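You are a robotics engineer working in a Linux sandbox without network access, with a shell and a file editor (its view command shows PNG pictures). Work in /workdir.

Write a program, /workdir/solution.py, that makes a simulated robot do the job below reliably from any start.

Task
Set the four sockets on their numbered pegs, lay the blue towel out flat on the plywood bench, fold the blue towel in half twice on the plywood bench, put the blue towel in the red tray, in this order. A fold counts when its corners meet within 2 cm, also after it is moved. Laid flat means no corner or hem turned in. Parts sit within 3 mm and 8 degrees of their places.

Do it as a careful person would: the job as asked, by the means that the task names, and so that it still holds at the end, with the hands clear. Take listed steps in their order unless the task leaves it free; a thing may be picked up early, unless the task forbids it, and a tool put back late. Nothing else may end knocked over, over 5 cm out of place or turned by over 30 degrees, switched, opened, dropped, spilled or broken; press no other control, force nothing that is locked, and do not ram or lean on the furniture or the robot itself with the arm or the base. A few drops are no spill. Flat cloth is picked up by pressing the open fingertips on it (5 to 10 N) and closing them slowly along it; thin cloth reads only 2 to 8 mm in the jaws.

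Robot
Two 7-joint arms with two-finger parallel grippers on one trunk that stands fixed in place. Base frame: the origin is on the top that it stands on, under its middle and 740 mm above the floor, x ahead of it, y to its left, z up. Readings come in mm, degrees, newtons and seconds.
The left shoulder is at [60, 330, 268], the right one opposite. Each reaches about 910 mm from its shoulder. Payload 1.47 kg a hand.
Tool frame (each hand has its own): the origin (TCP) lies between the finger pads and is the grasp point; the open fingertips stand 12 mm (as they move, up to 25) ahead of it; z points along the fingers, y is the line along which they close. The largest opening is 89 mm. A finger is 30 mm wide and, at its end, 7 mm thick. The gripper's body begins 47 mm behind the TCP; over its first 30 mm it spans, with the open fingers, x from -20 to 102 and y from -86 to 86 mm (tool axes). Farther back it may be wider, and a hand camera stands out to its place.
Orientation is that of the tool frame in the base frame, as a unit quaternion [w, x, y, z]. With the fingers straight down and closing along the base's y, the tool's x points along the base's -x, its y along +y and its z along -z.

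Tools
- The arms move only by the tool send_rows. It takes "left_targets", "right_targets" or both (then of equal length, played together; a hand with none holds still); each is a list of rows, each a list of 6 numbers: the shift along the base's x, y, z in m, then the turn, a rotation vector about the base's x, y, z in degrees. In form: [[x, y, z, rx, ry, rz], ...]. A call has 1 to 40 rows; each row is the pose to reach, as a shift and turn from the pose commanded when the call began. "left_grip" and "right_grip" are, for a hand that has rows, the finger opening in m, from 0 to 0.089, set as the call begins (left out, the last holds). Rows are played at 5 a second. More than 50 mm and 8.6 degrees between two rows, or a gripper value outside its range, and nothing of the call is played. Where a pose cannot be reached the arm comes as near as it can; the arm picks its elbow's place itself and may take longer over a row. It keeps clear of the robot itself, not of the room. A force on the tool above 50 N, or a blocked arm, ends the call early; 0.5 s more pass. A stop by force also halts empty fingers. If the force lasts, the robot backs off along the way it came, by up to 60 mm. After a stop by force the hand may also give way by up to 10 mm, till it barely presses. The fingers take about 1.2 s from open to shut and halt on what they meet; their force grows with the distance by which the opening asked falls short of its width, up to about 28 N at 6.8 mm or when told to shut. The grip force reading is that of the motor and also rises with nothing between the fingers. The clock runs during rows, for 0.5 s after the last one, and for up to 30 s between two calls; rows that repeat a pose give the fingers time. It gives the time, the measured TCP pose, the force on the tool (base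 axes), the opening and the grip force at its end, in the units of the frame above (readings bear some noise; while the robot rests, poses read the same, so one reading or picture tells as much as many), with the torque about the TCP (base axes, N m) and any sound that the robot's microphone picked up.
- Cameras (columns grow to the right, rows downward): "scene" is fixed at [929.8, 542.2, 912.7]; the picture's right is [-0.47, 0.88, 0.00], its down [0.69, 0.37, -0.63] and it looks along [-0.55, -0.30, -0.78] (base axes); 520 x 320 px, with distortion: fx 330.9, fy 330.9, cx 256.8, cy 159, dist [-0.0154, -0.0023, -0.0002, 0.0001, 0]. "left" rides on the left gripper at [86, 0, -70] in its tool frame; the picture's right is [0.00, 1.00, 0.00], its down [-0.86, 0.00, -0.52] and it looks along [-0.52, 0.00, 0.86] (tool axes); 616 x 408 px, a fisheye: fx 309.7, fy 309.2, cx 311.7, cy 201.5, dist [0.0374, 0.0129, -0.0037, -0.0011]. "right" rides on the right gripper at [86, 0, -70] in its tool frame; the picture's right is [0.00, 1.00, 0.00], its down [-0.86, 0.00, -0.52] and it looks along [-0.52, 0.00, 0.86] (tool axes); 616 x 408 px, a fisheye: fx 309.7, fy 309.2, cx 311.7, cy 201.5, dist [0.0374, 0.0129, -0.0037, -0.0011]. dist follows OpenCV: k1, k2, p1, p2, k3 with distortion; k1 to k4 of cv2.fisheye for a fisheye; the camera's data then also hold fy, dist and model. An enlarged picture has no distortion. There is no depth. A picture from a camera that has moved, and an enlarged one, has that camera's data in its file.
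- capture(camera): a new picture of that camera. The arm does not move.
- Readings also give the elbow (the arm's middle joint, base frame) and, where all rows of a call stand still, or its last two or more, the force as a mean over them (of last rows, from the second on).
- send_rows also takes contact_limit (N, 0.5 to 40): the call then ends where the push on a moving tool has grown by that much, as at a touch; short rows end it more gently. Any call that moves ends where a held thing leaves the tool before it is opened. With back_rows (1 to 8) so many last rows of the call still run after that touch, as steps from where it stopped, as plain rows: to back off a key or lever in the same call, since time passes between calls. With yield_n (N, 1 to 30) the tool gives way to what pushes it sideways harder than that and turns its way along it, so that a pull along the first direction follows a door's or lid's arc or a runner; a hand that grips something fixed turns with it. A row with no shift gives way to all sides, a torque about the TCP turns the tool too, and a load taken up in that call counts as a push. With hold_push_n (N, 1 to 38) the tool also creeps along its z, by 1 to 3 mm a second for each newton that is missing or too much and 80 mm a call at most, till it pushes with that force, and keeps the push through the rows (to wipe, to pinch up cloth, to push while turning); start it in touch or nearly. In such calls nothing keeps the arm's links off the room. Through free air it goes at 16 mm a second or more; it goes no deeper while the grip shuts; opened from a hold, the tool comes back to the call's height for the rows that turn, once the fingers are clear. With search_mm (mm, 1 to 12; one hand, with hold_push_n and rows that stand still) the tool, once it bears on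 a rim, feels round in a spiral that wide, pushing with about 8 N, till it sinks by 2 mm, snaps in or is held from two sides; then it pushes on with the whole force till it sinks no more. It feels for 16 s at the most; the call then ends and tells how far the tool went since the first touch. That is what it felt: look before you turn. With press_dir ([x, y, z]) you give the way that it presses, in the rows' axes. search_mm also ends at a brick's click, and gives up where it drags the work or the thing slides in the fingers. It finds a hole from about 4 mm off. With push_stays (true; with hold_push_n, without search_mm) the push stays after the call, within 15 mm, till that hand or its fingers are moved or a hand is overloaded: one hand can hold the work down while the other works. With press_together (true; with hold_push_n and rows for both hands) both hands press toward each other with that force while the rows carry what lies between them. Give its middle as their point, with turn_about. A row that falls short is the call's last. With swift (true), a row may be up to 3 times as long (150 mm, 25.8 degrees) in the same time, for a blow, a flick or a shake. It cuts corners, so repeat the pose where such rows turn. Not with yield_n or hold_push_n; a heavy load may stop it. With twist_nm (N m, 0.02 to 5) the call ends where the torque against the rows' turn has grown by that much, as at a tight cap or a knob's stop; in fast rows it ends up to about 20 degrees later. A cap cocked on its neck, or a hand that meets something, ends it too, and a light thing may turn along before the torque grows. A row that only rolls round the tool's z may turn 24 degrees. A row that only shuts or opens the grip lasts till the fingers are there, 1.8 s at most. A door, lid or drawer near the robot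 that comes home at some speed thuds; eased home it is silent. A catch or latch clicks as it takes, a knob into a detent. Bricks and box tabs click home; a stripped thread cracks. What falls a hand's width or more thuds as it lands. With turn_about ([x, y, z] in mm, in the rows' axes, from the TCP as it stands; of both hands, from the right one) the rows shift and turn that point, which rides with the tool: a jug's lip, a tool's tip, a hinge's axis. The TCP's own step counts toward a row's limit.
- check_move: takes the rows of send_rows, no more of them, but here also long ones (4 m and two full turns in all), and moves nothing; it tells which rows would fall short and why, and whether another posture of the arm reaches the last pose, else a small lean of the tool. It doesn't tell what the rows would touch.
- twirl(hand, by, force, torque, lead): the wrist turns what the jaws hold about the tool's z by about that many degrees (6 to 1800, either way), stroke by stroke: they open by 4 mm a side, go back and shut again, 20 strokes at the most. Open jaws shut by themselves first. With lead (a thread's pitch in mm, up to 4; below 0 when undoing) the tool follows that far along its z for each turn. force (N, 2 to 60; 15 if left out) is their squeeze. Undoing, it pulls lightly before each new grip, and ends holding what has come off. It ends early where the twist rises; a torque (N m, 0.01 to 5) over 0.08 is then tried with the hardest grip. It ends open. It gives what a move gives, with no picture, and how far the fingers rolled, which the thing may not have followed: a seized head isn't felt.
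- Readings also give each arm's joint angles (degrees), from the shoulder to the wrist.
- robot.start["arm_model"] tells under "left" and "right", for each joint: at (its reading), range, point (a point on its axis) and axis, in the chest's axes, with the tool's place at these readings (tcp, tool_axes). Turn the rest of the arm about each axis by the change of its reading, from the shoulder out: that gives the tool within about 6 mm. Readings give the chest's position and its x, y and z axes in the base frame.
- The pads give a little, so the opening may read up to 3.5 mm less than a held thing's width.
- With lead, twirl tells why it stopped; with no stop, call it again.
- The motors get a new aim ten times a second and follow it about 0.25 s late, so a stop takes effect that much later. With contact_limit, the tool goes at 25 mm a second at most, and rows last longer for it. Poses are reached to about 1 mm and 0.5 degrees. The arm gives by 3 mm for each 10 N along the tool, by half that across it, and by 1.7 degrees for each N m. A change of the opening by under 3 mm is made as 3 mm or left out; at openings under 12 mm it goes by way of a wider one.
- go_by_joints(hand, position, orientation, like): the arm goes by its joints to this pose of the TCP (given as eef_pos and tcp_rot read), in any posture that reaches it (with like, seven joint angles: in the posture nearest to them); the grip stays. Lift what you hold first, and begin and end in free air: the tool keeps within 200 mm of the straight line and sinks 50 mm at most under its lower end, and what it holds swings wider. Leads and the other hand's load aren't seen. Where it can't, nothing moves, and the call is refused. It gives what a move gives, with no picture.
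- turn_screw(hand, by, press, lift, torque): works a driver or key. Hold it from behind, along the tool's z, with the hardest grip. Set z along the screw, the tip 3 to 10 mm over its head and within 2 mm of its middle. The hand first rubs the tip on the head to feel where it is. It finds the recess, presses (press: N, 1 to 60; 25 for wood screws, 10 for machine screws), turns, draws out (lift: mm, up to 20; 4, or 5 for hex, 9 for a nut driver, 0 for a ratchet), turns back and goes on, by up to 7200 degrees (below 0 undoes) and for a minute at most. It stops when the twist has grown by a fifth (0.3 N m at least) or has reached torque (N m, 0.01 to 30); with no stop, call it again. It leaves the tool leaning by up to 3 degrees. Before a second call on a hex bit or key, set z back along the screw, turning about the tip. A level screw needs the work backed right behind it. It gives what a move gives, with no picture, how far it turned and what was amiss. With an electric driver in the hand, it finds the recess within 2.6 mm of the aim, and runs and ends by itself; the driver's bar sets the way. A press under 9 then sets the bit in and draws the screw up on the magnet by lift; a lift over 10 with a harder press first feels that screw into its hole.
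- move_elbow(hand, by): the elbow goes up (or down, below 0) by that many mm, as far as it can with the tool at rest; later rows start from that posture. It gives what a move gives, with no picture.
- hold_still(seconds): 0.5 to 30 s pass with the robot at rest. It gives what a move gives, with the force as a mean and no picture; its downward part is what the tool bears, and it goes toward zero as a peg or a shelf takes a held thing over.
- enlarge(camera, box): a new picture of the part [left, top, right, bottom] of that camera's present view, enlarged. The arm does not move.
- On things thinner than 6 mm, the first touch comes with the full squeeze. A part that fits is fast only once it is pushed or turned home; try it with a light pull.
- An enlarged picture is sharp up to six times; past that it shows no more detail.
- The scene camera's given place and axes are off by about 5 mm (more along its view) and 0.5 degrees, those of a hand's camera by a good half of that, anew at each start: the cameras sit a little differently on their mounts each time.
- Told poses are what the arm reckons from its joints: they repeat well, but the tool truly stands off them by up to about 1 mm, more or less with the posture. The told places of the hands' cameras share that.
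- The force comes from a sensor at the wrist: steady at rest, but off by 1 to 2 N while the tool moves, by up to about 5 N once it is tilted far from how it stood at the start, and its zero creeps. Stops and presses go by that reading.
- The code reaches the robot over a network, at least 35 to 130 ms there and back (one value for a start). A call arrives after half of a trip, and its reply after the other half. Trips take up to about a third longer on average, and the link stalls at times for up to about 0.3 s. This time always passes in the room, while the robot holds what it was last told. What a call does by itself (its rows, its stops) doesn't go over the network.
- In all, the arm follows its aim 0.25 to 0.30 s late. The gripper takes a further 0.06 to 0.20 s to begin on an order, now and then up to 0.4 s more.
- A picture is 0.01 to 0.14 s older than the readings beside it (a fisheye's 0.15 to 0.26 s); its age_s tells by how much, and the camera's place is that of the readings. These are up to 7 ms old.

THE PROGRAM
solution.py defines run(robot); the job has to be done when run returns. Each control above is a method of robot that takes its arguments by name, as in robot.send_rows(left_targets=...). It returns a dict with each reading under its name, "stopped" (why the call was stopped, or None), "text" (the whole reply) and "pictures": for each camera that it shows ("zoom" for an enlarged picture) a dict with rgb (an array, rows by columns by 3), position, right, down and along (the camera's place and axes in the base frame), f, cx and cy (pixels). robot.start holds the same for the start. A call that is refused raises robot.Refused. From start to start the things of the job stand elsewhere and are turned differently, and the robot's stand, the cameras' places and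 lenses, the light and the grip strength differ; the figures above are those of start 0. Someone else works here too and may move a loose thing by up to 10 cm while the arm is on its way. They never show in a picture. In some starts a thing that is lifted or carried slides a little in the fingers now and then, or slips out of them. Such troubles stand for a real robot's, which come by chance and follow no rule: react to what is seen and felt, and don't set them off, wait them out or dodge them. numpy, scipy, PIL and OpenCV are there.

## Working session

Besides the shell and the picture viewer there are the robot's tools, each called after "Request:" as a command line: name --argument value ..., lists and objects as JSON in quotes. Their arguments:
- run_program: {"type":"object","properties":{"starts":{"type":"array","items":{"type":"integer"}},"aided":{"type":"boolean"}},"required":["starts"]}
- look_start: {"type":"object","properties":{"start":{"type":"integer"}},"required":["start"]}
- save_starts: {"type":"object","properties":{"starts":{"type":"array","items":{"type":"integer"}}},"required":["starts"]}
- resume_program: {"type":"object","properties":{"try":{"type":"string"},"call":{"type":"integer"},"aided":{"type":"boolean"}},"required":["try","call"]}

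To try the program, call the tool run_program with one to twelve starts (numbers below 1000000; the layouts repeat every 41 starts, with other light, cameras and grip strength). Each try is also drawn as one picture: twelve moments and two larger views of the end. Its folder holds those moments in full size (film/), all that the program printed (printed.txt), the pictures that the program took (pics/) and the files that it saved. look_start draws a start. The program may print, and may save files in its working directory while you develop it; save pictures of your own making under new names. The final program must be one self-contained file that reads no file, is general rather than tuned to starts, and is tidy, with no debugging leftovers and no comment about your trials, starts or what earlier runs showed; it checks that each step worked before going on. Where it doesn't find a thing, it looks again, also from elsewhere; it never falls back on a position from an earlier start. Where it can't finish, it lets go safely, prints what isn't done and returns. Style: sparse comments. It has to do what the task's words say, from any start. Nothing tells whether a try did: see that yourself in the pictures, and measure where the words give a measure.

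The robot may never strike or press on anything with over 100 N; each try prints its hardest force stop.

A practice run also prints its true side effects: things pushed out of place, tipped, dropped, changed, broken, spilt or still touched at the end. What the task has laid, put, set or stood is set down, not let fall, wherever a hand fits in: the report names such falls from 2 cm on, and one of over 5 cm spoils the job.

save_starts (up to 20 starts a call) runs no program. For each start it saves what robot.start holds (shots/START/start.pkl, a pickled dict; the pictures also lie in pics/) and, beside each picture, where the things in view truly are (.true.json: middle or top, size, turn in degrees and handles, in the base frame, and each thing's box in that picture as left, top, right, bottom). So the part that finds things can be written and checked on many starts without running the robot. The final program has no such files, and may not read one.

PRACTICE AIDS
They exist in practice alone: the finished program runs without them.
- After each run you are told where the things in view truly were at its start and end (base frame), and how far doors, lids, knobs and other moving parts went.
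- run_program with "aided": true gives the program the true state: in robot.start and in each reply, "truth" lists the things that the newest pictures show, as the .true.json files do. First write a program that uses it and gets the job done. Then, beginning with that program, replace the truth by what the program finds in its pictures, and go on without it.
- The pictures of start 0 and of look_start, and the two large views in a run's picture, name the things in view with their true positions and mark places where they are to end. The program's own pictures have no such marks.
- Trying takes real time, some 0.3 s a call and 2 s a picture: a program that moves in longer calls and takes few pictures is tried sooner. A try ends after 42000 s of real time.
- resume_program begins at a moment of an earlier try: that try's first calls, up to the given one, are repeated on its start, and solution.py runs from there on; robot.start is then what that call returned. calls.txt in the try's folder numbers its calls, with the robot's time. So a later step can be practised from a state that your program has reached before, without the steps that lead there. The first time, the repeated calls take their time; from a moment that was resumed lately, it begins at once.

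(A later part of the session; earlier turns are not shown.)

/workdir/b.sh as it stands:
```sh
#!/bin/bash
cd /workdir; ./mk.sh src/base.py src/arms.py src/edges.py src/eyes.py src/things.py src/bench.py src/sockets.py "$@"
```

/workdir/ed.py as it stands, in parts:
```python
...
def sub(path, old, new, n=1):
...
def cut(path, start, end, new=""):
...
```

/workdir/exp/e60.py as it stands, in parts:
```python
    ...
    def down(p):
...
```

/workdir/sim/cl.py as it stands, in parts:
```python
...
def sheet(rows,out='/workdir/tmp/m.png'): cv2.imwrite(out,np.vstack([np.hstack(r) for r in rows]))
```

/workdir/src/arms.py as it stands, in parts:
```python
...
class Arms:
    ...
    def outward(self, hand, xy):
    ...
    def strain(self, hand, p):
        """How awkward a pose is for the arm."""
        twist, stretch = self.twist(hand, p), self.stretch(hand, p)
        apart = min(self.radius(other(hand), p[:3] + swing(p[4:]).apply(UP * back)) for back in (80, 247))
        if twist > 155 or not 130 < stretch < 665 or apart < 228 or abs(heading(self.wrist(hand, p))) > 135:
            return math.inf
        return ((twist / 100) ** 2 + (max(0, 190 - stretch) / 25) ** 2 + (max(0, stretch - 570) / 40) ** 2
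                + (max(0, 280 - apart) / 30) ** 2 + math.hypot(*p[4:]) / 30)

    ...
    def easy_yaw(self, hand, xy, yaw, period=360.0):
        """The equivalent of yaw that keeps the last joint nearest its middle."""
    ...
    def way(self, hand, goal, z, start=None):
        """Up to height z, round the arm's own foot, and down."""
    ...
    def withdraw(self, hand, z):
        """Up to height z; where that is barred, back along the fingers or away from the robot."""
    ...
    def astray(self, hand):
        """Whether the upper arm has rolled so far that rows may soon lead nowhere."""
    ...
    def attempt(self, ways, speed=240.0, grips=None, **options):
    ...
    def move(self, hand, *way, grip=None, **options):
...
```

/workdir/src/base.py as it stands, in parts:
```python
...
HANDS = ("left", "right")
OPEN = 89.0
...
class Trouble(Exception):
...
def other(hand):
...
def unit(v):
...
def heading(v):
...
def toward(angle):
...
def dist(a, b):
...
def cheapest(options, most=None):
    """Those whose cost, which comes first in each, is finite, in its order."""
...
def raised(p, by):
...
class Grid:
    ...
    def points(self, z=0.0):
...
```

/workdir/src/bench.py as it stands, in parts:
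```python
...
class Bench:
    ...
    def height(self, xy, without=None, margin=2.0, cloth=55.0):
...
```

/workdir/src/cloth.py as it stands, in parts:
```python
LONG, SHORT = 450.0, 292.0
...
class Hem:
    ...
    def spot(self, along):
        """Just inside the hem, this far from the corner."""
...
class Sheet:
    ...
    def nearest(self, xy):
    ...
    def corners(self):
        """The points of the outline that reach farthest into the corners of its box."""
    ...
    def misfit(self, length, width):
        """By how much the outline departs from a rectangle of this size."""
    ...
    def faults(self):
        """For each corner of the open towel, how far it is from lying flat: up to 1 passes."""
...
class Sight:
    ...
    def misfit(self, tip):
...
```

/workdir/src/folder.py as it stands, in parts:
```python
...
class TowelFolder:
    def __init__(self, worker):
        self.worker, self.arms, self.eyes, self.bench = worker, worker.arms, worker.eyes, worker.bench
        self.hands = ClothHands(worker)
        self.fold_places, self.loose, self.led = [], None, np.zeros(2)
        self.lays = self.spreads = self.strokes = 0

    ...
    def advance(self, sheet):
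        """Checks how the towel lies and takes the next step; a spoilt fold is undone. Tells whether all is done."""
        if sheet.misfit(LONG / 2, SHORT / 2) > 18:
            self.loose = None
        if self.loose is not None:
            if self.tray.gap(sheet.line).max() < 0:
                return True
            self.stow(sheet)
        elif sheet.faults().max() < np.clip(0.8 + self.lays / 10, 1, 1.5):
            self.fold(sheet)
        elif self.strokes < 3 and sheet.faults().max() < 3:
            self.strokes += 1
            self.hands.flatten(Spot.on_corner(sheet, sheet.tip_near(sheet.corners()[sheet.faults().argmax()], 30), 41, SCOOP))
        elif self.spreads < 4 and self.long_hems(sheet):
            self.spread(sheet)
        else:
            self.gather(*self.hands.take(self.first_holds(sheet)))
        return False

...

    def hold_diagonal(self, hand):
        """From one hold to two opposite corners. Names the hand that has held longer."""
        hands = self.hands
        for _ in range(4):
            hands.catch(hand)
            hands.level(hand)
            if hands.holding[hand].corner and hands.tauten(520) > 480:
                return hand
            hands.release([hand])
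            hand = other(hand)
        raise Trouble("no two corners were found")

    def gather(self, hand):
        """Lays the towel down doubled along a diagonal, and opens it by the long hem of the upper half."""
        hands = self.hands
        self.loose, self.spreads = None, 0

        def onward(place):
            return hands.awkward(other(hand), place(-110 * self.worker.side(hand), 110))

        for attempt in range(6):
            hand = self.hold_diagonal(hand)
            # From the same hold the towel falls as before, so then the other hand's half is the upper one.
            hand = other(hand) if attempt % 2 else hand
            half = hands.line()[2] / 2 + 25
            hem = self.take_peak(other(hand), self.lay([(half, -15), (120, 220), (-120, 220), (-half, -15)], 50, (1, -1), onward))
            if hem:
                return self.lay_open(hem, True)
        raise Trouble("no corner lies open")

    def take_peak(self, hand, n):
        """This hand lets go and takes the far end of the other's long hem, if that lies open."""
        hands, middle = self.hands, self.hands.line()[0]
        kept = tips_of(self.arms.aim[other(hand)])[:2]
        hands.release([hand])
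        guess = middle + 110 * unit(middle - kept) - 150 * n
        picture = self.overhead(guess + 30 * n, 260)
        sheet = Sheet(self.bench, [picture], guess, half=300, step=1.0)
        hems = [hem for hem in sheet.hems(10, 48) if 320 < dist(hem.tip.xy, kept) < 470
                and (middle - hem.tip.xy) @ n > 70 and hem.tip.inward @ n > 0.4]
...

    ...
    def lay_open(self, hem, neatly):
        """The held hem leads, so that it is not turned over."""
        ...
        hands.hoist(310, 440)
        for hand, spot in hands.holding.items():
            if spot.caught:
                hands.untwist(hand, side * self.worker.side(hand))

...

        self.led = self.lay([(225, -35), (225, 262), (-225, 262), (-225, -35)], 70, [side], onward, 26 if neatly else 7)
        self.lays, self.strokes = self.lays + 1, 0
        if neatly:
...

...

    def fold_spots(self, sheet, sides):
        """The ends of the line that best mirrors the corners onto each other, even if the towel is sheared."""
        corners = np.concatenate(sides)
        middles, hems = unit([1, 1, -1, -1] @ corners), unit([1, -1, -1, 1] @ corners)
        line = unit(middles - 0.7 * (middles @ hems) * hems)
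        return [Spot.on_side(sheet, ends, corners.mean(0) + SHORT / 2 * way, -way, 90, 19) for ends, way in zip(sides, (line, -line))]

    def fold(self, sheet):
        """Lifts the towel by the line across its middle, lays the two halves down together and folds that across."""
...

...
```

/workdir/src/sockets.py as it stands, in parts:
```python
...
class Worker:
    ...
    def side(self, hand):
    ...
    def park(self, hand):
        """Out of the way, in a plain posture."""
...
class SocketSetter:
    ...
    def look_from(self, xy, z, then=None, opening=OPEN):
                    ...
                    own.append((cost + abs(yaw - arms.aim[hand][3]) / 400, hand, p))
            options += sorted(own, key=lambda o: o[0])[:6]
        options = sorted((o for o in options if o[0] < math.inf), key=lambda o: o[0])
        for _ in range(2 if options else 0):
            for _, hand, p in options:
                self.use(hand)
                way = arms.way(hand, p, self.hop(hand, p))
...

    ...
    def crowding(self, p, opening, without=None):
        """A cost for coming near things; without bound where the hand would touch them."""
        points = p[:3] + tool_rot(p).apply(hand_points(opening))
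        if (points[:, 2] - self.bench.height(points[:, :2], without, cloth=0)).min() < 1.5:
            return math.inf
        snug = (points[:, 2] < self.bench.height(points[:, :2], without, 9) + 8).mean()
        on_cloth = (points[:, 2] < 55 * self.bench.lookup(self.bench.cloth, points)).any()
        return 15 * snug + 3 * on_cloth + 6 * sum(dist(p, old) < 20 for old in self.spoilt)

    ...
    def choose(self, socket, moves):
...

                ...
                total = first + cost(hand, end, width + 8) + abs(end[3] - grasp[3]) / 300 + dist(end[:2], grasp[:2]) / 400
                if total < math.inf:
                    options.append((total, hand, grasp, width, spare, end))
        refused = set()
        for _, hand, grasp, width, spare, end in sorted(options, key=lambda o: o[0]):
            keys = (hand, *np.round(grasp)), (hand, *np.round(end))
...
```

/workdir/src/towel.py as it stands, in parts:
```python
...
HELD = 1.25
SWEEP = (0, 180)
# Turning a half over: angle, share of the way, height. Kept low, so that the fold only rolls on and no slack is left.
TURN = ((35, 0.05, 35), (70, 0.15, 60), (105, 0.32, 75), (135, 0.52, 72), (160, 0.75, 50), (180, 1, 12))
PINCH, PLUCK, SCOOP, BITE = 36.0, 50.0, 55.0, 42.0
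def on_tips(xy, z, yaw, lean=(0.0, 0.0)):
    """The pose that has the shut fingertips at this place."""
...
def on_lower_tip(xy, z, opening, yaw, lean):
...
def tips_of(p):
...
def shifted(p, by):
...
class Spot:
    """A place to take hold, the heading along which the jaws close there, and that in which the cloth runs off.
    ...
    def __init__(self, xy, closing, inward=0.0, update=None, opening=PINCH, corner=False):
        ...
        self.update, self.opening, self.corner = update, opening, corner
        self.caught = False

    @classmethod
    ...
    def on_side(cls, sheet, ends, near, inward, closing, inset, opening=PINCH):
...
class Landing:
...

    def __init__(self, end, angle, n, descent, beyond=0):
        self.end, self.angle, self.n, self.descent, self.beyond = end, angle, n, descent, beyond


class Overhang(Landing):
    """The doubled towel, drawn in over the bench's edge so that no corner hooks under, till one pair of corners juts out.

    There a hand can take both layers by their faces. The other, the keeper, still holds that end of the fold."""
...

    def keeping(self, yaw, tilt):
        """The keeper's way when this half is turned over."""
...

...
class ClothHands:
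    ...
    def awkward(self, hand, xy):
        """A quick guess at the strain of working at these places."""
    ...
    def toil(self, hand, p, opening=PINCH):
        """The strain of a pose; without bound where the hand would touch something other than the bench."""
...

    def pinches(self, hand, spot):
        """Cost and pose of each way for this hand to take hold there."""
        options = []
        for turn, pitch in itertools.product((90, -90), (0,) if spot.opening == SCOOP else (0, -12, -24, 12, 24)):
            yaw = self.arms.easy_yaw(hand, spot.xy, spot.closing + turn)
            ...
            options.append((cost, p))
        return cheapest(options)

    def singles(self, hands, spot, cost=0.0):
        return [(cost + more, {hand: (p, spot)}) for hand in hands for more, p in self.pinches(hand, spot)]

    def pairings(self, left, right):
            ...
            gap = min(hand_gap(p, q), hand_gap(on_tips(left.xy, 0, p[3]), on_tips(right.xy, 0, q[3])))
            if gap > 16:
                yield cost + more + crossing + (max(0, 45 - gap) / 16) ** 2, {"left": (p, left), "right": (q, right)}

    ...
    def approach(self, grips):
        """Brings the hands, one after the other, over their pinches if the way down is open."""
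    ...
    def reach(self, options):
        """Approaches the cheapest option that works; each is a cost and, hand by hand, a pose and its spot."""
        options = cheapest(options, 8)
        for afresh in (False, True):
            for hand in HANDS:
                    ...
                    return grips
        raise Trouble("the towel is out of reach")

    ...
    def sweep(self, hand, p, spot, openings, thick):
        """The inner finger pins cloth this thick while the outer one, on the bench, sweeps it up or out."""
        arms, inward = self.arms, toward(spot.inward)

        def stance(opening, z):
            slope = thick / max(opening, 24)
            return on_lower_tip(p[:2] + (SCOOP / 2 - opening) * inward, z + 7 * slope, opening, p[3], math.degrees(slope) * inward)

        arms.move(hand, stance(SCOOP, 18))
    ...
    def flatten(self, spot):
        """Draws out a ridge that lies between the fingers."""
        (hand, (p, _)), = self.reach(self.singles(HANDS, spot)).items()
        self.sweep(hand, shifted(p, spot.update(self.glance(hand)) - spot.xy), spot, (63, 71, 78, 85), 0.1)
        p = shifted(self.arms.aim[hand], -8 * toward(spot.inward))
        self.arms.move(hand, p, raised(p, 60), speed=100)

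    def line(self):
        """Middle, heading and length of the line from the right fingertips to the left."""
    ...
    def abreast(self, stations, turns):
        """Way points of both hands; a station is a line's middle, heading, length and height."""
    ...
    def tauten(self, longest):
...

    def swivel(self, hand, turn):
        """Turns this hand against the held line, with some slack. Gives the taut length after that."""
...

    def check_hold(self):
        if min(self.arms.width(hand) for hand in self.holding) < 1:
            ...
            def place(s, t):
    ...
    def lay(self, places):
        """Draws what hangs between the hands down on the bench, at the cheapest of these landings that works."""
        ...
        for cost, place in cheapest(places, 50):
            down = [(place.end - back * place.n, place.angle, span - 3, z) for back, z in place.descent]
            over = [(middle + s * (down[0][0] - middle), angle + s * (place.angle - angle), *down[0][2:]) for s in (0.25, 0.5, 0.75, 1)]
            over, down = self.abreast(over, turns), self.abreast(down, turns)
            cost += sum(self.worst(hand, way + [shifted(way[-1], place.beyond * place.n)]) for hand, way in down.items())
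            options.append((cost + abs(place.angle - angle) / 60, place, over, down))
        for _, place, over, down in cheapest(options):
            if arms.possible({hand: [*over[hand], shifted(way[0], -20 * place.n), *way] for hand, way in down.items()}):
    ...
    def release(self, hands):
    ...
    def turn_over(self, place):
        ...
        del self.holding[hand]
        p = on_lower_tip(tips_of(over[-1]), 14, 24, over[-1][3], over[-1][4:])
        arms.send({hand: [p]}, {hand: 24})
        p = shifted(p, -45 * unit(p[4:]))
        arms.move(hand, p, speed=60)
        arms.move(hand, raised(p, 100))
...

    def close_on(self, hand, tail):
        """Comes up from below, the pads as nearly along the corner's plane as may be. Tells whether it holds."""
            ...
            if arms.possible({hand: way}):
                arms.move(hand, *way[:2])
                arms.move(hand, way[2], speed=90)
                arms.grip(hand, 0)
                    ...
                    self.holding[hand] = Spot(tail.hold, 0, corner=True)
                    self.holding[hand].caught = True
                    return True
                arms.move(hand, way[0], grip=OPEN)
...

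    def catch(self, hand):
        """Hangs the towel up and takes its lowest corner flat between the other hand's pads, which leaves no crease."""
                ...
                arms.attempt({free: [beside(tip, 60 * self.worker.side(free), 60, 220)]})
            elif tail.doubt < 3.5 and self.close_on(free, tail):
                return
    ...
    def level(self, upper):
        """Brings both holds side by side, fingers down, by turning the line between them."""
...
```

```bash
cd /workdir && sed -n '/^\[77.7.*choose/,/^\[92.8/p;/^\[133.8.*choose/,/^\[151/p;/^\[173.9.*choose/,/^\[270/p' runs/107_start7/log.txt | sed -E 's/the commanded pose now lies[^{]*//' | cut -c1-300 | grep -v "locate\|choose\|find"
```

```text
    {'right': 36.861999999999995}  r t 80.3 [74.9 16.1 67.4] [ 13. -23.  -6.] F [ 0.3 -0.4 -0.1] w 36.9 0.0 q [ 21   4  55 144  25  48  44] ez 557.9
     {'contact_limit': 8} r t 82.2 [74.5 16.3 37.7] [ 13. -23.  -6.] F [ 0.2 -0.5  0.7] w 36.9 0.1 q [ 24  12  53 146  19  40  47] ez 549.1
    {'right': 0}  r t 83.4 [74.5 16.3 37.7] [ 13. -23.  -6.] F [ 0.1 -0.8  0.6] w 22.8 24.9 q [ 24  12  53 146  19  40  47] ez 549.1
   HALT right hand out of reach, approached as far as the arm can   r t 84.3 [74.6 16.1 42.5] [ 13. -23.  -6.] F [ 0.3 -0.7 -0.5] w 22.8 25.0 q [ 23  10  54 146  20  41  47] ez 551.0
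   HALT stopped in row 1 (right hand): the force on the tool changed by as much as was asked; {'contact_limit': 3} r t 85.5 [75.  16.2 37.4] [ 14. -23.  -6.] F [ 0.6 -0.8  0.7] w 22.8 25.2 q [ 24  12  53 146  19  40  47] ez 549.1
    {'right': 30.862}  r t 86.8 [74.9 16.2 37.4] [ 14. -23.  -6.] F [ 0.3 -0.4  0.3] w 30.8 0.0 q [ 24  12  53 146  19  40  47] ez 549.1
    {'right': 39.0}  r t 91.7 [ 286.1 -181.   114.7] [33.  0.  0.] F [ 0.5 -0.5  0.5] w 38.8 0.1 q [ 28 -30   6 165   4  46  -3] ez 547.0
[91.7 #11 cpu0.1] look_from ([ 286.5 -180.5], 115, [ 151.6 -154.1], 39.00) -> right
    {'right': 36.861999999999995}  r t 136.3 [74.2 15.4 68.2] [ 13. -23.  -6.] F [ 0.1 -0.8  0.2] w 36.9 0.0 q [ 38   3  39 144  27  48  43] ez 559.1
     {'contact_limit': 8} r t 138.2 [75.  15.6 38.1] [ 13. -23.  -6.] F [ 0.3 -0.1  0.4] w 36.9 0.0 q [ 38   9  38 145  24  42  44] ez 551.0
    {'right': 0}  r t 139.6 [75.  15.4 37.9] [ 13. -23.  -6.] F [ 0.6 -0.5  0.4] w 22.8 24.9 q [ 38   9  38 145  24  42  44] ez 551.1
   HALT right hand out of reach, approached as far as the arm can   r t 140.4 [74.9 15.3 42.7] [ 13. -23.  -6.] F [ 0.8 -0.6 -0.2] w 22.8 25.3 q [ 38   8  39 145  25  43  44] ez 553.0
   HALT stopped in row 1 (right hand): the force on the tool changed by as much as was asked; {'contact_limit': 3} r t 141.6 [74.9 15.3 37.8] [ 13. -23.  -6.] F [ 0.5 -0.9  0.7] w 22.8 24.6 q [ 38   9  38 145  24  42  44] ez 551.0
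    {'right': 30.862}  r t 142.9 [74.8 15.3 37.7] [ 13. -23.  -6.] F [ 0.3 -0.5  0. ] w 30.8 0.1 q [ 38   9  38 145  24  42  44] ez 551.0
    {'right': 49.0}  r t 147.2 [236.  -88.7 114.6] [54.  0.  0.] F [ 0.2 -0.4  0.2] w 48.8 0.2 q [ 36 -24  18 160  11  44  -9] ez 555.0
[147.2 #16 cpu0.1] look_from ([236.1 -88.8], 115, [ 78.7 -80.9], 49.00) -> right
    {'right': 49.0}  r t 150.0 [ 236.4 -145.7  115.1] [46.  0.  0.] F [0.5 0.  0.4] w 48.8 0.1 q [ 34 -36  14 168  12  48  -9] ez 535.0
[150.0 #17 cpu0.1] look_from ([ 236.8 -145.8], 115, [ 78.7 -80.9], 49.00) -> right
    {'right': 36.861999999999995}  r t 176.5 [75.5 15.4 68.3] [ 14. -23.  -6.] F [ 0.4 -0.6  0. ] w 37.2 0.1 q [ 37   3  40 144  26  48  42] ez 558.9
     {'contact_limit': 8} r t 178.3 [75.6 15.2 37.8] [ 14. -23.  -6.] F [ 0.6 -0.4 -0.1] w 37.2 0.0 q [ 38   9  39 145  24  42  43] ez 551.2
    {'right': 0}  r t 179.8 [75.7 15.4 38. ] [ 14. -23.  -6.] F [ 0.7 -0.4  0.3] w 22.8 24.9 q [ 38   9  39 145  24  42  43] ez 551.2
   HALT right hand out of reach, approached as far as the arm can   r t 180.7 [75.5 15.5 42.7] [ 14. -23.  -6.] F [ 0.6 -0.3 -0.3] w 22.8 25.0 q [ 37   8  39 145  24  43  43] ez 553.0
   HALT stopped in row 1 (right hand): the force on the tool changed by as much as was asked; {'contact_limit': 3} r t 181.9 [75.5 15.7 38.2] [ 14. -23.  -6.] F [ 0.8 -1.   1.1] w 22.8 25.0 q [ 38   9  39 145  24  42  43] ez 550.9
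    {'right': 30.862}  r t 183.2 [75.4 15.7 38.1] [ 14. -23.  -6.] F [ 0.5 -0.5  0.4] w 30.8 0.0 q [ 38   9  39 145  24  42  43] ez 550.9
    {'right': 37.0}  r t 185.9 [ 75.4  15.1 114.6] [27.  0.  0.] F [ 0.3 -0.4  0.3] w 36.9 0.0 q [ 41 -20  48 151  21  44  44] ez 555.9
[185.9 #21 cpu0.1] look_from ([75.5 15.7], 115, [ 188.6 -191.6], 37.00) -> right
    {'right': 36.861999999999995}  r t 189.5 [74.5 13.4 67. ] [ 14. -23.  -6.] F [ 0.2 -0.3 -0.1] w 36.9 0.0 q [ 37   2  40 145  27  48  42] ez 558.9
   HALT right hand out of reach, approached as far as the arm can  {'contact_limit': 8} r t 190.4 [75.  14.6 63.1] [ 14. -23.  -6.] F [ 0.3 -0.4  0. ] w 36.9 0.1 q [ 37   3  40 145  27  47  42] ez 558.0
    {'right': 44.9}  r t 191.6 [74.9 14.5 63. ] [ 14. -23.  -6.] F [ 0.3 -0.4  0.2] w 44.8 0.1 q [ 37   3  40 145  27  47  42] ez 558.0
    {'right': 37.0}  r t 194.3 [ 74.5  14.8 115.4] [28.  0.  0.] F [ 0.  -0.2 -0.2] w 36.9 0.0 q [ 41 -20  48 151  21  44  44] ez 556.0
[194.3 #22 cpu0.1] look_from ([74.8 14.6], 115, [ 188.6 -191.6], 37.00) -> right
    {'right': 36.861999999999995}  r t 197.9 [74.7 14.3 68.1] [ 14. -23.  -6.] F [ 0.5 -0.3  0.1] w 36.9 0.1 q [ 36   2  40 145  27  48  43] ez 559.0
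     {'contact_limit': 8} r t 200.4 [74.6 14.1 37.6] [ 14. -23.  -6.] F [ 0.1 -0.2  0.5] w 36.9 0.0 q [ 15  14  61 146  14  40  51] ez 546.1
    {'right': 0}  r t 201.8 [74.6 14.  37.6] [ 14. -23.  -6.] F [ 0.1 -0.3  0.5] w 22.8 25.2 q [ 15  14  61 146  14  39  51] ez 546.9
   HALT right hand out of reach, approached as far as the arm can   r t 202.7 [74.5 13.7 40.4] [ 14. -23.  -6.] F [ 0.4 -0.1 -0.2] w 22.8 24.7 q [ 12  14  64 146  14  40  51] ez 546.9
   HALT stopped in row 1 (right hand): the force on the tool changed by as much as was asked; {'contact_limit': 3} r t 203.8 [75.  14.6 37.7] [ 14. -23.  -6.] F [ 0.5 -0.5  0.4] w 22.8 24.9 q [ 13  15  62 146  12  39  52] ez 545.1
    {'right': 30.862}  r t 205.0 [75.  14.7 37.7] [ 14. -23.  -6.] F [ 0.2 -0.6  0.2] w 30.8 0.0 q [ 13  15  62 146  12  39  52] ez 545.1
   HALT right hand out of reach, approached as far as the arm can   r t 205.9 [74.  13.7 42.6] [ 14. -23.  -6.] F [ 0.2 -0.5  0. ] w 30.8 0.0 q [ 12  13  64 146  14  40  51] ez 547.9
[212.0 #23 cpu0.0] unwind (right, [ 200. -620.  300.  -60.    0.    0.], (-64, -32, 0, 134, 0, 78, 0)) -> None
    {'right': 37.0}  r t 219.0 [ 74.4  13.6 114.3] [28.  0.  0.] F [ 0.6 -0.5  0.3] w 36.9 0.2 q [ 13 -45  73 148  50  61  22] ez 486.9
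[219.0 #23 cpu0.1] look_from ([75.1 14.6], 115, [ 188.6 -191.6], 37.00) -> right
[224.3 #24 cpu0.0] unwind (right, [ 200. -620.  300.  -60.    0.    0.], (-64, -32, 0, 134, 0, 78, 0)) -> None
    {'right': 36.861999999999995}  r t 231.2 [75.9 14.1 68.1] [ 15. -23.  -6.] F [0.3 0.1 0.4] w 36.9 0.1 q [-22 -17  97 142  45  59  27] ez 545.9
     {'contact_limit': 8} r t 233.0 [76.8 13.9 38.4] [ 15. -23.  -6.] F [ 0.7 -0.3  0.4] w 36.9 0.0 q [-32 -23 109 142  52  58  22] ez 532.0
    {'right': 0}  r t 234.5 [76.8 13.8 38.4] [ 15. -23.  -6.] F [ 0.7 -0.3  0.3] w 22.8 25.1 q [-32 -23 109 142  52  58  22] ez 532.0
   HALT right hand out of reach, approached as far as the arm can   r t 235.3 [76.2 14.3 44.5] [ 15. -23.  -6.] F [ 0.9 -0.3  0.3] w 22.8 25.4 q [-30 -22 107 142  51  58  23] ez 535.0
   HALT stopped in row 1 (right hand): the force on the tool changed by as much as was asked; {'contact_limit': 3} r t 236.6 [76.8 14.  38.4] [ 15. -23.  -6.] F [ 0.6 -0.4  0.8] w 22.8 24.5 q [-32 -23 109 142  52  58  22] ez 532.0
    {'right': 30.862}  r t 238.0 [76.7 14.1 38.4] [ 15. -23.  -6.] F [ 0.3 -0.4  0.3] w 30.8 0.1 q [-32 -23 109 142  52  58  22] ez 532.0
[242.9 #24 cpu0.0] unwind (right, [ 200. -620.  300.  -60.    0.    0.], (-64, -32, 0, 134, 0, 78, 0)) -> None
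    {'right': 37.0}  r t 249.1 [ 77.6  13.8 114.6] [27.  0.  0.] F [ 0.3 -0.5  0.2] w 36.9 0.1 q [ 13 -45  73 148  50  61  21] ez 487.0
[249.1 #24 cpu0.1] look_from ([76.9 14. ], 115, [ 188.6 -191.6], 37.00) -> right
[254.4 #25 cpu0.0] unwind (right, [ 200. -620.  300.  -60.    0.    0.], (-64, -32, 0, 134, 0, 78, 0)) -> None
    {'right': 36.861999999999995}  r t 261.1 [77.1 13.7 67.4] [ 16. -23.  -6.] F [ 0.7 -0.7  0.4] w 36.9 0.2 q [-23 -18  99 142  45  59  26] ez 545.0
     {'contact_limit': 8} r t 263.0 [77.2 13.7 37.6] [ 16. -23.  -6.] F [ 0.6 -0.5  0.5] w 36.9 0.0 q [-32 -23 109 142  52  58  21] ez 530.9
    {'right': 0}  r t 264.2 [77.1 13.5 38.1] [ 16. -23.  -6.] F [ 0.7 -0.5  0.7] w 22.8 24.5 q [-32 -23 109 142  52  58  21] ez 531.1
[270.4 #26 cpu0.1] held (S0([ 188.6 -191.6   52. ] tilt 0.2 yaw 44.8), right, P) -> S0([ 187.3 -192.3   52.3] tilt 0.7 yaw 44.8)
```

```bash
cd /workdir && sed -n '/^\[185.9/,/^\[187.0.*choose/p' runs/107_start7/log.txt | cut -c1-200; cat ed.py; cat cn.py; cat lg.sh; cat exp/e64.py
```

```text
[185.9 #21 cpu0.1] look_from ([75.5 15.7], 115, [ 188.6 -191.6], 37.00) -> right
[187.0 #22 cpu0.1] find (0, [75.5 15.7]) -> S0([74.8 14.6 -0. ] tilt 0.2 yaw 44.1)
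[187.0 #22 cpu0.3] locate (0) -> S0([74.8 14.6 -0. ] tilt 0.2 yaw 44.1)
[187.0 #22 cpu0.1] choose (S0([74.8 14.6 -0. ] tilt 0.2 yaw 44.1), generator) -> (right, [ 74.8  14.6  38.   14.1 -23.3  -5.8], 22.86, 14, [ 188.6 -191.6   50.    14.8  -23.2   -6.1])
T, F, C = "src/towel.py", "src/folder.py", "src/cloth.py"
def sub(path, old, new, n=1):
    s = open(path).read()
    assert s.count(old) >= 1, (path, old[:60])
    open(path, "w").write(s.replace(old, new, n))
def cut(path, start, end, new=""):
    s = open(path).read(); i = s.index(start); j = s.index(end, i + 1) if end else len(s)
    open(path, "w").write(s[:i] + new + s[j:])
import sys,re
# cn.py run pattern : call numbers at log lines matching pattern
for a in sys.argv[2:]:
    d='runs/'+a.replace('_','_start'); C=[l.split() for l in open(d+'/calls.txt')]
    out=[]
    for l in open(d+'/log.txt'):
        if re.search(sys.argv[1],l) and l.startswith('['):
            t=float(l[1:].split()[0]); out.append((l.split('] ')[1].strip()[:16], max(int(c[0]) for c in C if float(c[1])<=t+0.01), t))
    print(a,out[:6])
#!/bin/bash
# compact log of the newest (or given) run
cd /workdir; d=${1:-$(ls -d runs/* | tail -1)}
grep -v "^s towel" $d/log.txt | sed -E 's/HALT stopped in row [0-9]+ \((left|right) hand\): the force on the tool changed.*\{.contact_limit.: [0-9.]+\}/TOUCH/; s/ q \[.*//; s/, .press_dir.: \[0, 0, -1\]//; s/01,23,03,12,02,13://; s/ +/ /g' | grep -E "${G:-.}" | uniq | cut -c1-${W:-170} | tail -${TAIL:-40}
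_to = ClothHands.turn_over
_in = [None]
def _to2(self, place):
    _in[0] = other(place.keeper)
    try: _to(self, place)
    finally: _in[0] = None
ClothHands.turn_over = _to2
_s3 = Arms.send
def _s4(self, tracks, grips=None, **o):
    r = _s3(self, tracks, grips, **o); h = _in[0]
    if h and h in tracks:
        raw(self, h, 70); gaps(self, "   TO %s w%.0f" % (tips_of(self.aim[h]).round(), self.width(h)))
    return r
Arms.send = _s4
def run(robot):
    F = start_towel(robot); F.advance(F.look())
```

```bash
cd /workdir && cp -r src old/src_107 && python3 - <<'E'
from ed import *
A="src/arms.py"; S="src/sockets.py"
sub(A,"if twist > 155 or","if twist > 205 or")
sub(A,"""        return ((twist / 100) ** 2 + (max(0, 190 - stretch) / 25) ** 2 + (max(0, stretch - 570) / 40) ** 2
                + (max(0, 280 - apart) / 30) ** 2 + math.hypot(*p[4:]) / 30)""","""        excess = ((twist - 150) / 8, (190 - stretch) / 25, (stretch - 570) / 40, (280 - apart) / 30)
        return (twist / 100) ** 2 + sum(max(0, e) ** 2 for e in excess) + math.hypot(*p[4:]) / 30""")
sub(S,"""        if (points[:, 2] - self.bench.height(points[:, :2], without, cloth=0)).min() < 1.5:
            return math.inf""","""        if (points[:, 2] - self.bench.height(points[:, :2], without, cloth=0)).min() < 1.5:
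            return math.inf
        if sum(dist(p, old) < 7 for old in self.spoilt[-12:]) > 2:
            return math.inf""")
sub(S,'"""A cost for coming near things; without bound where the hand would touch them."""','"""A cost for coming near things; without bound where the hand would touch them, or has failed again and again."""')
sub(S,"6 * sum(dist(p, old) < 20 for old in self.spoilt)","sum(max(0, 25 - dist(p, old)) / 3 for old in self.spoilt)")
sub(S,"options += sorted(own, key=lambda o: o[0])[:6]\n        options = sorted((o for o in options if o[0] < math.inf), key=lambda o: o[0])\n","options += cheapest(own, 6)\n")
sub(S,"            for _, hand, p in options:\n                self.use","            for _, hand, p in cheapest(options):\n                self.use")
sub(S,"""                if total < math.inf:
                    options.append((total, hand, grasp, width, spare, end))""","""                options.append((total, hand, grasp, width, spare, end))""")
sub(S,"in sorted(options, key=lambda o: o[0]):","in cheapest(options):")

sub(T,"SWEEP = (0, 180)\n","")
cut(T,"    def swivel(","    def check_hold")
sub(T,"        self.caught = False\n","        self.caught = update is None\n")
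sub(T,"                    self.holding[hand].caught = True\n","")
sub(T,"""descent, beyond


class Overhang""","""descent, beyond

    def stations(self, span):
        return [(self.end - back * self.n, self.angle, span, z) for back, z in self.descent]


class Overhang""")
sub(T,"""    def keeping(self""",'''    def stations(self, span):
        """It sets out less askew, so that all corners hang beyond the edge."""
        stations, turn = super().stations(span), 1.2 * (self.skew - 20 * self.sense)
        shift = span / 2 * (self.out - toward(heading(self.out) + turn))
        return [(middle + shift, angle + turn, span, z) for middle, angle, _, z in stations[:2]] + stations[2:]

    def keeping(self''')
cut(T,"        for turn, pitch in itertools.product((90, -90)","        return cheapest(options)\n\n    def singles",'''        for turn, pitch in itertools.product((0, -180, 180), (0, -12, -24, 12, 24)):
            yaw = self.arms.easy_yaw(hand, spot.xy, spot.closing + 90, 180) + turn
            p = on_tips(spot.xy + np.sign(pitch) * 8 * toward(yaw), abs(pitch) / 4, yaw, pitch * toward(yaw))
            cost = max(self.toil(hand, shifted(p, -out * toward(spot.inward)), spot.opening) for out in {0, stroke})
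            cost += abs(pitch) / (4 if spot.opening == SCOOP else 15) + 5 * sum(dist(p, old) < 14 for old in self.spoilt)
            options.append((cost, p))
''')
sub(T,'''    def pinches(self, hand, spot):
        """Cost and pose of each way for this hand to take hold there."""''','''    def pinches(self, hand, spot, stroke=0):
        """Cost and pose of each way for this hand to take hold there, or to stroke this far outward."""''')
sub(T,"""    def singles(self, hands, spot, cost=0.0):
        return [(cost + more, {hand: (p, spot)}) for hand in hands for more, p in self.pinches(hand, spot)]""","""    def singles(self, hands, spot, cost=0.0, stroke=0):
        return [(cost + more, {hand: (p, spot)}) for hand in hands for more, p in self.pinches(hand, spot, stroke)]""")
sub(T,"            if gap > 16:","            if gap > 16 and crossing < 8.5:")
cut(T,"        options = cheapest(options, 8)\n",'        raise Trouble("the towel is out of reach")','''        for (_, grips), afresh in itertools.product(cheapest(options, 12), (False, True)):
            for hand in HANDS:
                if hand not in self.holding and (afresh or hand not in grips or self.arms.astray(hand)):
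                    self.worker.park(hand)
            if self.approach(grips):
                return grips
''')
sub(T,"""            return on_lower_tip(p[:2] + (SCOOP / 2 - opening) * inward, z + 7 * slope, opening, p[3], math.degrees(slope) * inward)
""","""            xy = tips[:2] + (SCOOP / 2 - opening) * inward
            return on_lower_tip(xy, tips[2] + z + 7 * slope, opening, p[3], p[4:] + math.degrees(slope) * inward)
""")
sub(T,"        arms, inward = self.arms, toward(spot.inward)\n","        arms, tips, inward = self.arms, tips_of(p), toward(spot.inward)\n")
sub(T,"self.reach(self.singles(HANDS, spot)).items()","self.reach(self.singles(HANDS, spot, stroke=24)).items()")
sub(T,"""        p = shifted(self.arms.aim[hand], -8 * toward(spot.inward))
        self.arms.move(hand, p, raised(p, 60), speed=100)""","""        self.arms.attempt({hand: [shifted(self.arms.aim[hand], -8 * toward(spot.inward))]})
        self.arms.withdraw(hand, 80)""")
cut(T,"            down = [(place.end - back","            over, down = self.abreast(over",'''            down = place.stations(span - 3)
            over = [(middle + s * (down[0][0] - middle), angle + s * (down[0][1] - angle), *down[0][2:]) for s in (0.25, 0.5, 0.75, 1)]
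''')
sub(T,"p = on_lower_tip(tips_of(over[-1]), 14, 24,","p = on_lower_tip(tips_of(over[-1]), 20, 24,")
sub(T,"p = shifted(p, -45 * unit(p[4:]))\n","p = raised(shifted(p, -45 * unit(p[4:])), 20)\n")

cut(F,"    def hold_diagonal","    def take_peak",'''    def hold_diagonal(self, hand):
        """From one hold to two opposite corners. Names the hand that caught the second, which is never wound up."""
        hands, opening = self.hands, OPEN
        for _ in range(6):
            hands.catch(hand, opening)
            hands.level(hand)
            if hands.holding[hand].corner:
                if hands.tauten(520) > 480:
                    return other(hand)
                opening = 44  # The towel hangs doubled; narrow jaws take one corner of a pair.
            hands.release([hand])
            hand = other(hand)
        raise Trouble("no two corners were found")

    def gather(self, hand):
        """Lays the towel down doubled along a diagonal, and opens it by the long hem of the upper half."""
        hands = self.hands
        self.loose, self.spreads = None, 0

        def onward(place):
            return hands.awkward(other(hand), place(-110 * self.worker.side(hand), 110))

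        for _ in range(6):
            hand = self.hold_diagonal(hand)
            half = hands.line()[2] / 2 + 25
            hem = self.take_peak(other(hand), self.lay([(half, -15), (120, 220), (-120, 220), (-half, -15)], 50, (1, -1), onward))
            if hem:
                return self.lay_open(hem, True)
        raise Trouble("no corner lies open")

''')
cut(F,"        for hand, spot in hands.holding.items():\n            if spot.caught","\n        def onward(place):\n            return hands.awkward_pair")
sub(T,"def close_on(self, hand, tail):","def close_on(self, hand, tail, opening):")
sub(T,"arms.move(hand, *way[:2])\n","arms.move(hand, *way[:2], grip=opening)\n")
sub(T,"def catch(self, hand):","def catch(self, hand, opening):")
sub(T,"self.close_on(free, tail)","self.close_on(free, tail, opening)")
cut(F,"    def fold_spots","    def fold(self",'''    def fold_spots(self, sheet, sides):
        """The ends of the line midway between the short hems. The corners themselves may be a little out."""
        shares = np.linspace(0.2, 0.8, 9)
        hems = [[sheet.nearest((1 - s) * a + s * b) for s in shares] for a, b in zip(sides[0], sides[1][::-1])]
        run, first = np.polyfit(shares, np.mean(hems, 0), 1)
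        return [Spot.on_side(sheet, ends, xy, way, 90, 19) for ends, xy, way in zip(sides, (first, first + run), (unit(run), -unit(run)))]

''')
sub(F,"        self.lays = self.spreads = self.strokes = 0","        self.spreads = self.strokes = self.lifts = 0")
sub(F,"        elif sheet.faults().max() < np.clip(0.8 + self.lays / 10, 1, 1.5):\n","        elif self.lifts < 2 and fault < min(1 + self.strokes / 4, 1.5):\n            self.lifts += 1\n")
sub(F,"        elif self.strokes < 3 and sheet.faults().max() < 3:","        elif self.strokes < 3 and 1 < fault < 3:")
sub(F,"        if sheet.misfit(LONG / 2, SHORT / 2) > 18:","        fault = sheet.faults().max()\n        if sheet.misfit(LONG / 2, SHORT / 2) > 18:")
sub(F,"        self.lays, self.strokes = self.lays + 1, 0","        self.strokes = self.lifts = 0")
E
grep -n "caught\|Spot(tip" src/*.py
```

```text
src/folder.py:108:        """From one hold to two opposite corners. Names the hand that caught the second, which is never wound up."""
src/towel.py:43:        self.caught = update is None
src/towel.py:445:        self.holding[hand] = Spot(tip, 0)
src/towel.py:532:        raise Trouble("no corner was caught")
src/towel.py:546:        aloft = [hand for hand, spot in self.holding.items() if arms.width(hand) > 1 and (arms.pos(hand)[2] > 90 or spot.caught)]
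```

```bash
cd /workdir && ls && wc -l src/*.py && cat mk.sh t.sh && cat src/main.py
```

```text
__pycache__
b.sh
cn.py
ed.py
exp
last.sh
lg.sh
lib.py
log.txt
looks.py
mk.sh
old
pics
runs
shots
show.sh
sim
solution.py
src
start0
sum.py
t.sh
t_col.py
t_fing.py
t_fk.py
t_geo.py
t_lay.py
t_rail.py
t_sock.py
t_x.py
tmp
tools.py
v.sh
z.sh
   263 src/arms.py
   171 src/base.py
    93 src/bench.py
   244 src/cloth.py
    89 src/dbg.py
    63 src/dbg2.py
    38 src/edges.py
    84 src/eyes.py
   309 src/folder.py
    13 src/main.py
   395 src/sockets.py
   262 src/things.py
   561 src/towel.py
  2585 total
#!/bin/bash
# usage: mk.sh file...  (concatenate into solution.py)
cd /workdir
: > solution.py
for f in "$@"; do cat $f >> solution.py; printf '\n\n' >> solution.py; done
python3 -m py_compile solution.py
#!/bin/bash
cd /workdir; ./b.sh src/cloth.py src/towel.py src/folder.py src/dbg.py src/dbg2.py "$@"
cd /workdir/tmp && python3 -c "import sys; sys.path.insert(0, '/workdir'); import solution" && echo built
def run(robot):
    worker = Worker(robot)
    steps = [("setting the sockets on their pegs", SocketSetter(worker).set_all),
             ("laying out, folding and stowing the towel", TowelFolder(worker).do_all)]
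    try:
        while steps:
            steps[0][1]()
            del steps[0]
    except Trouble as trouble:
        print(f"Not done: {'; '.join(name for name, _ in steps)} ({trouble}).")
    for hand in HANDS:
        with contextlib.suppress(Trouble):
            worker.park(hand)
```

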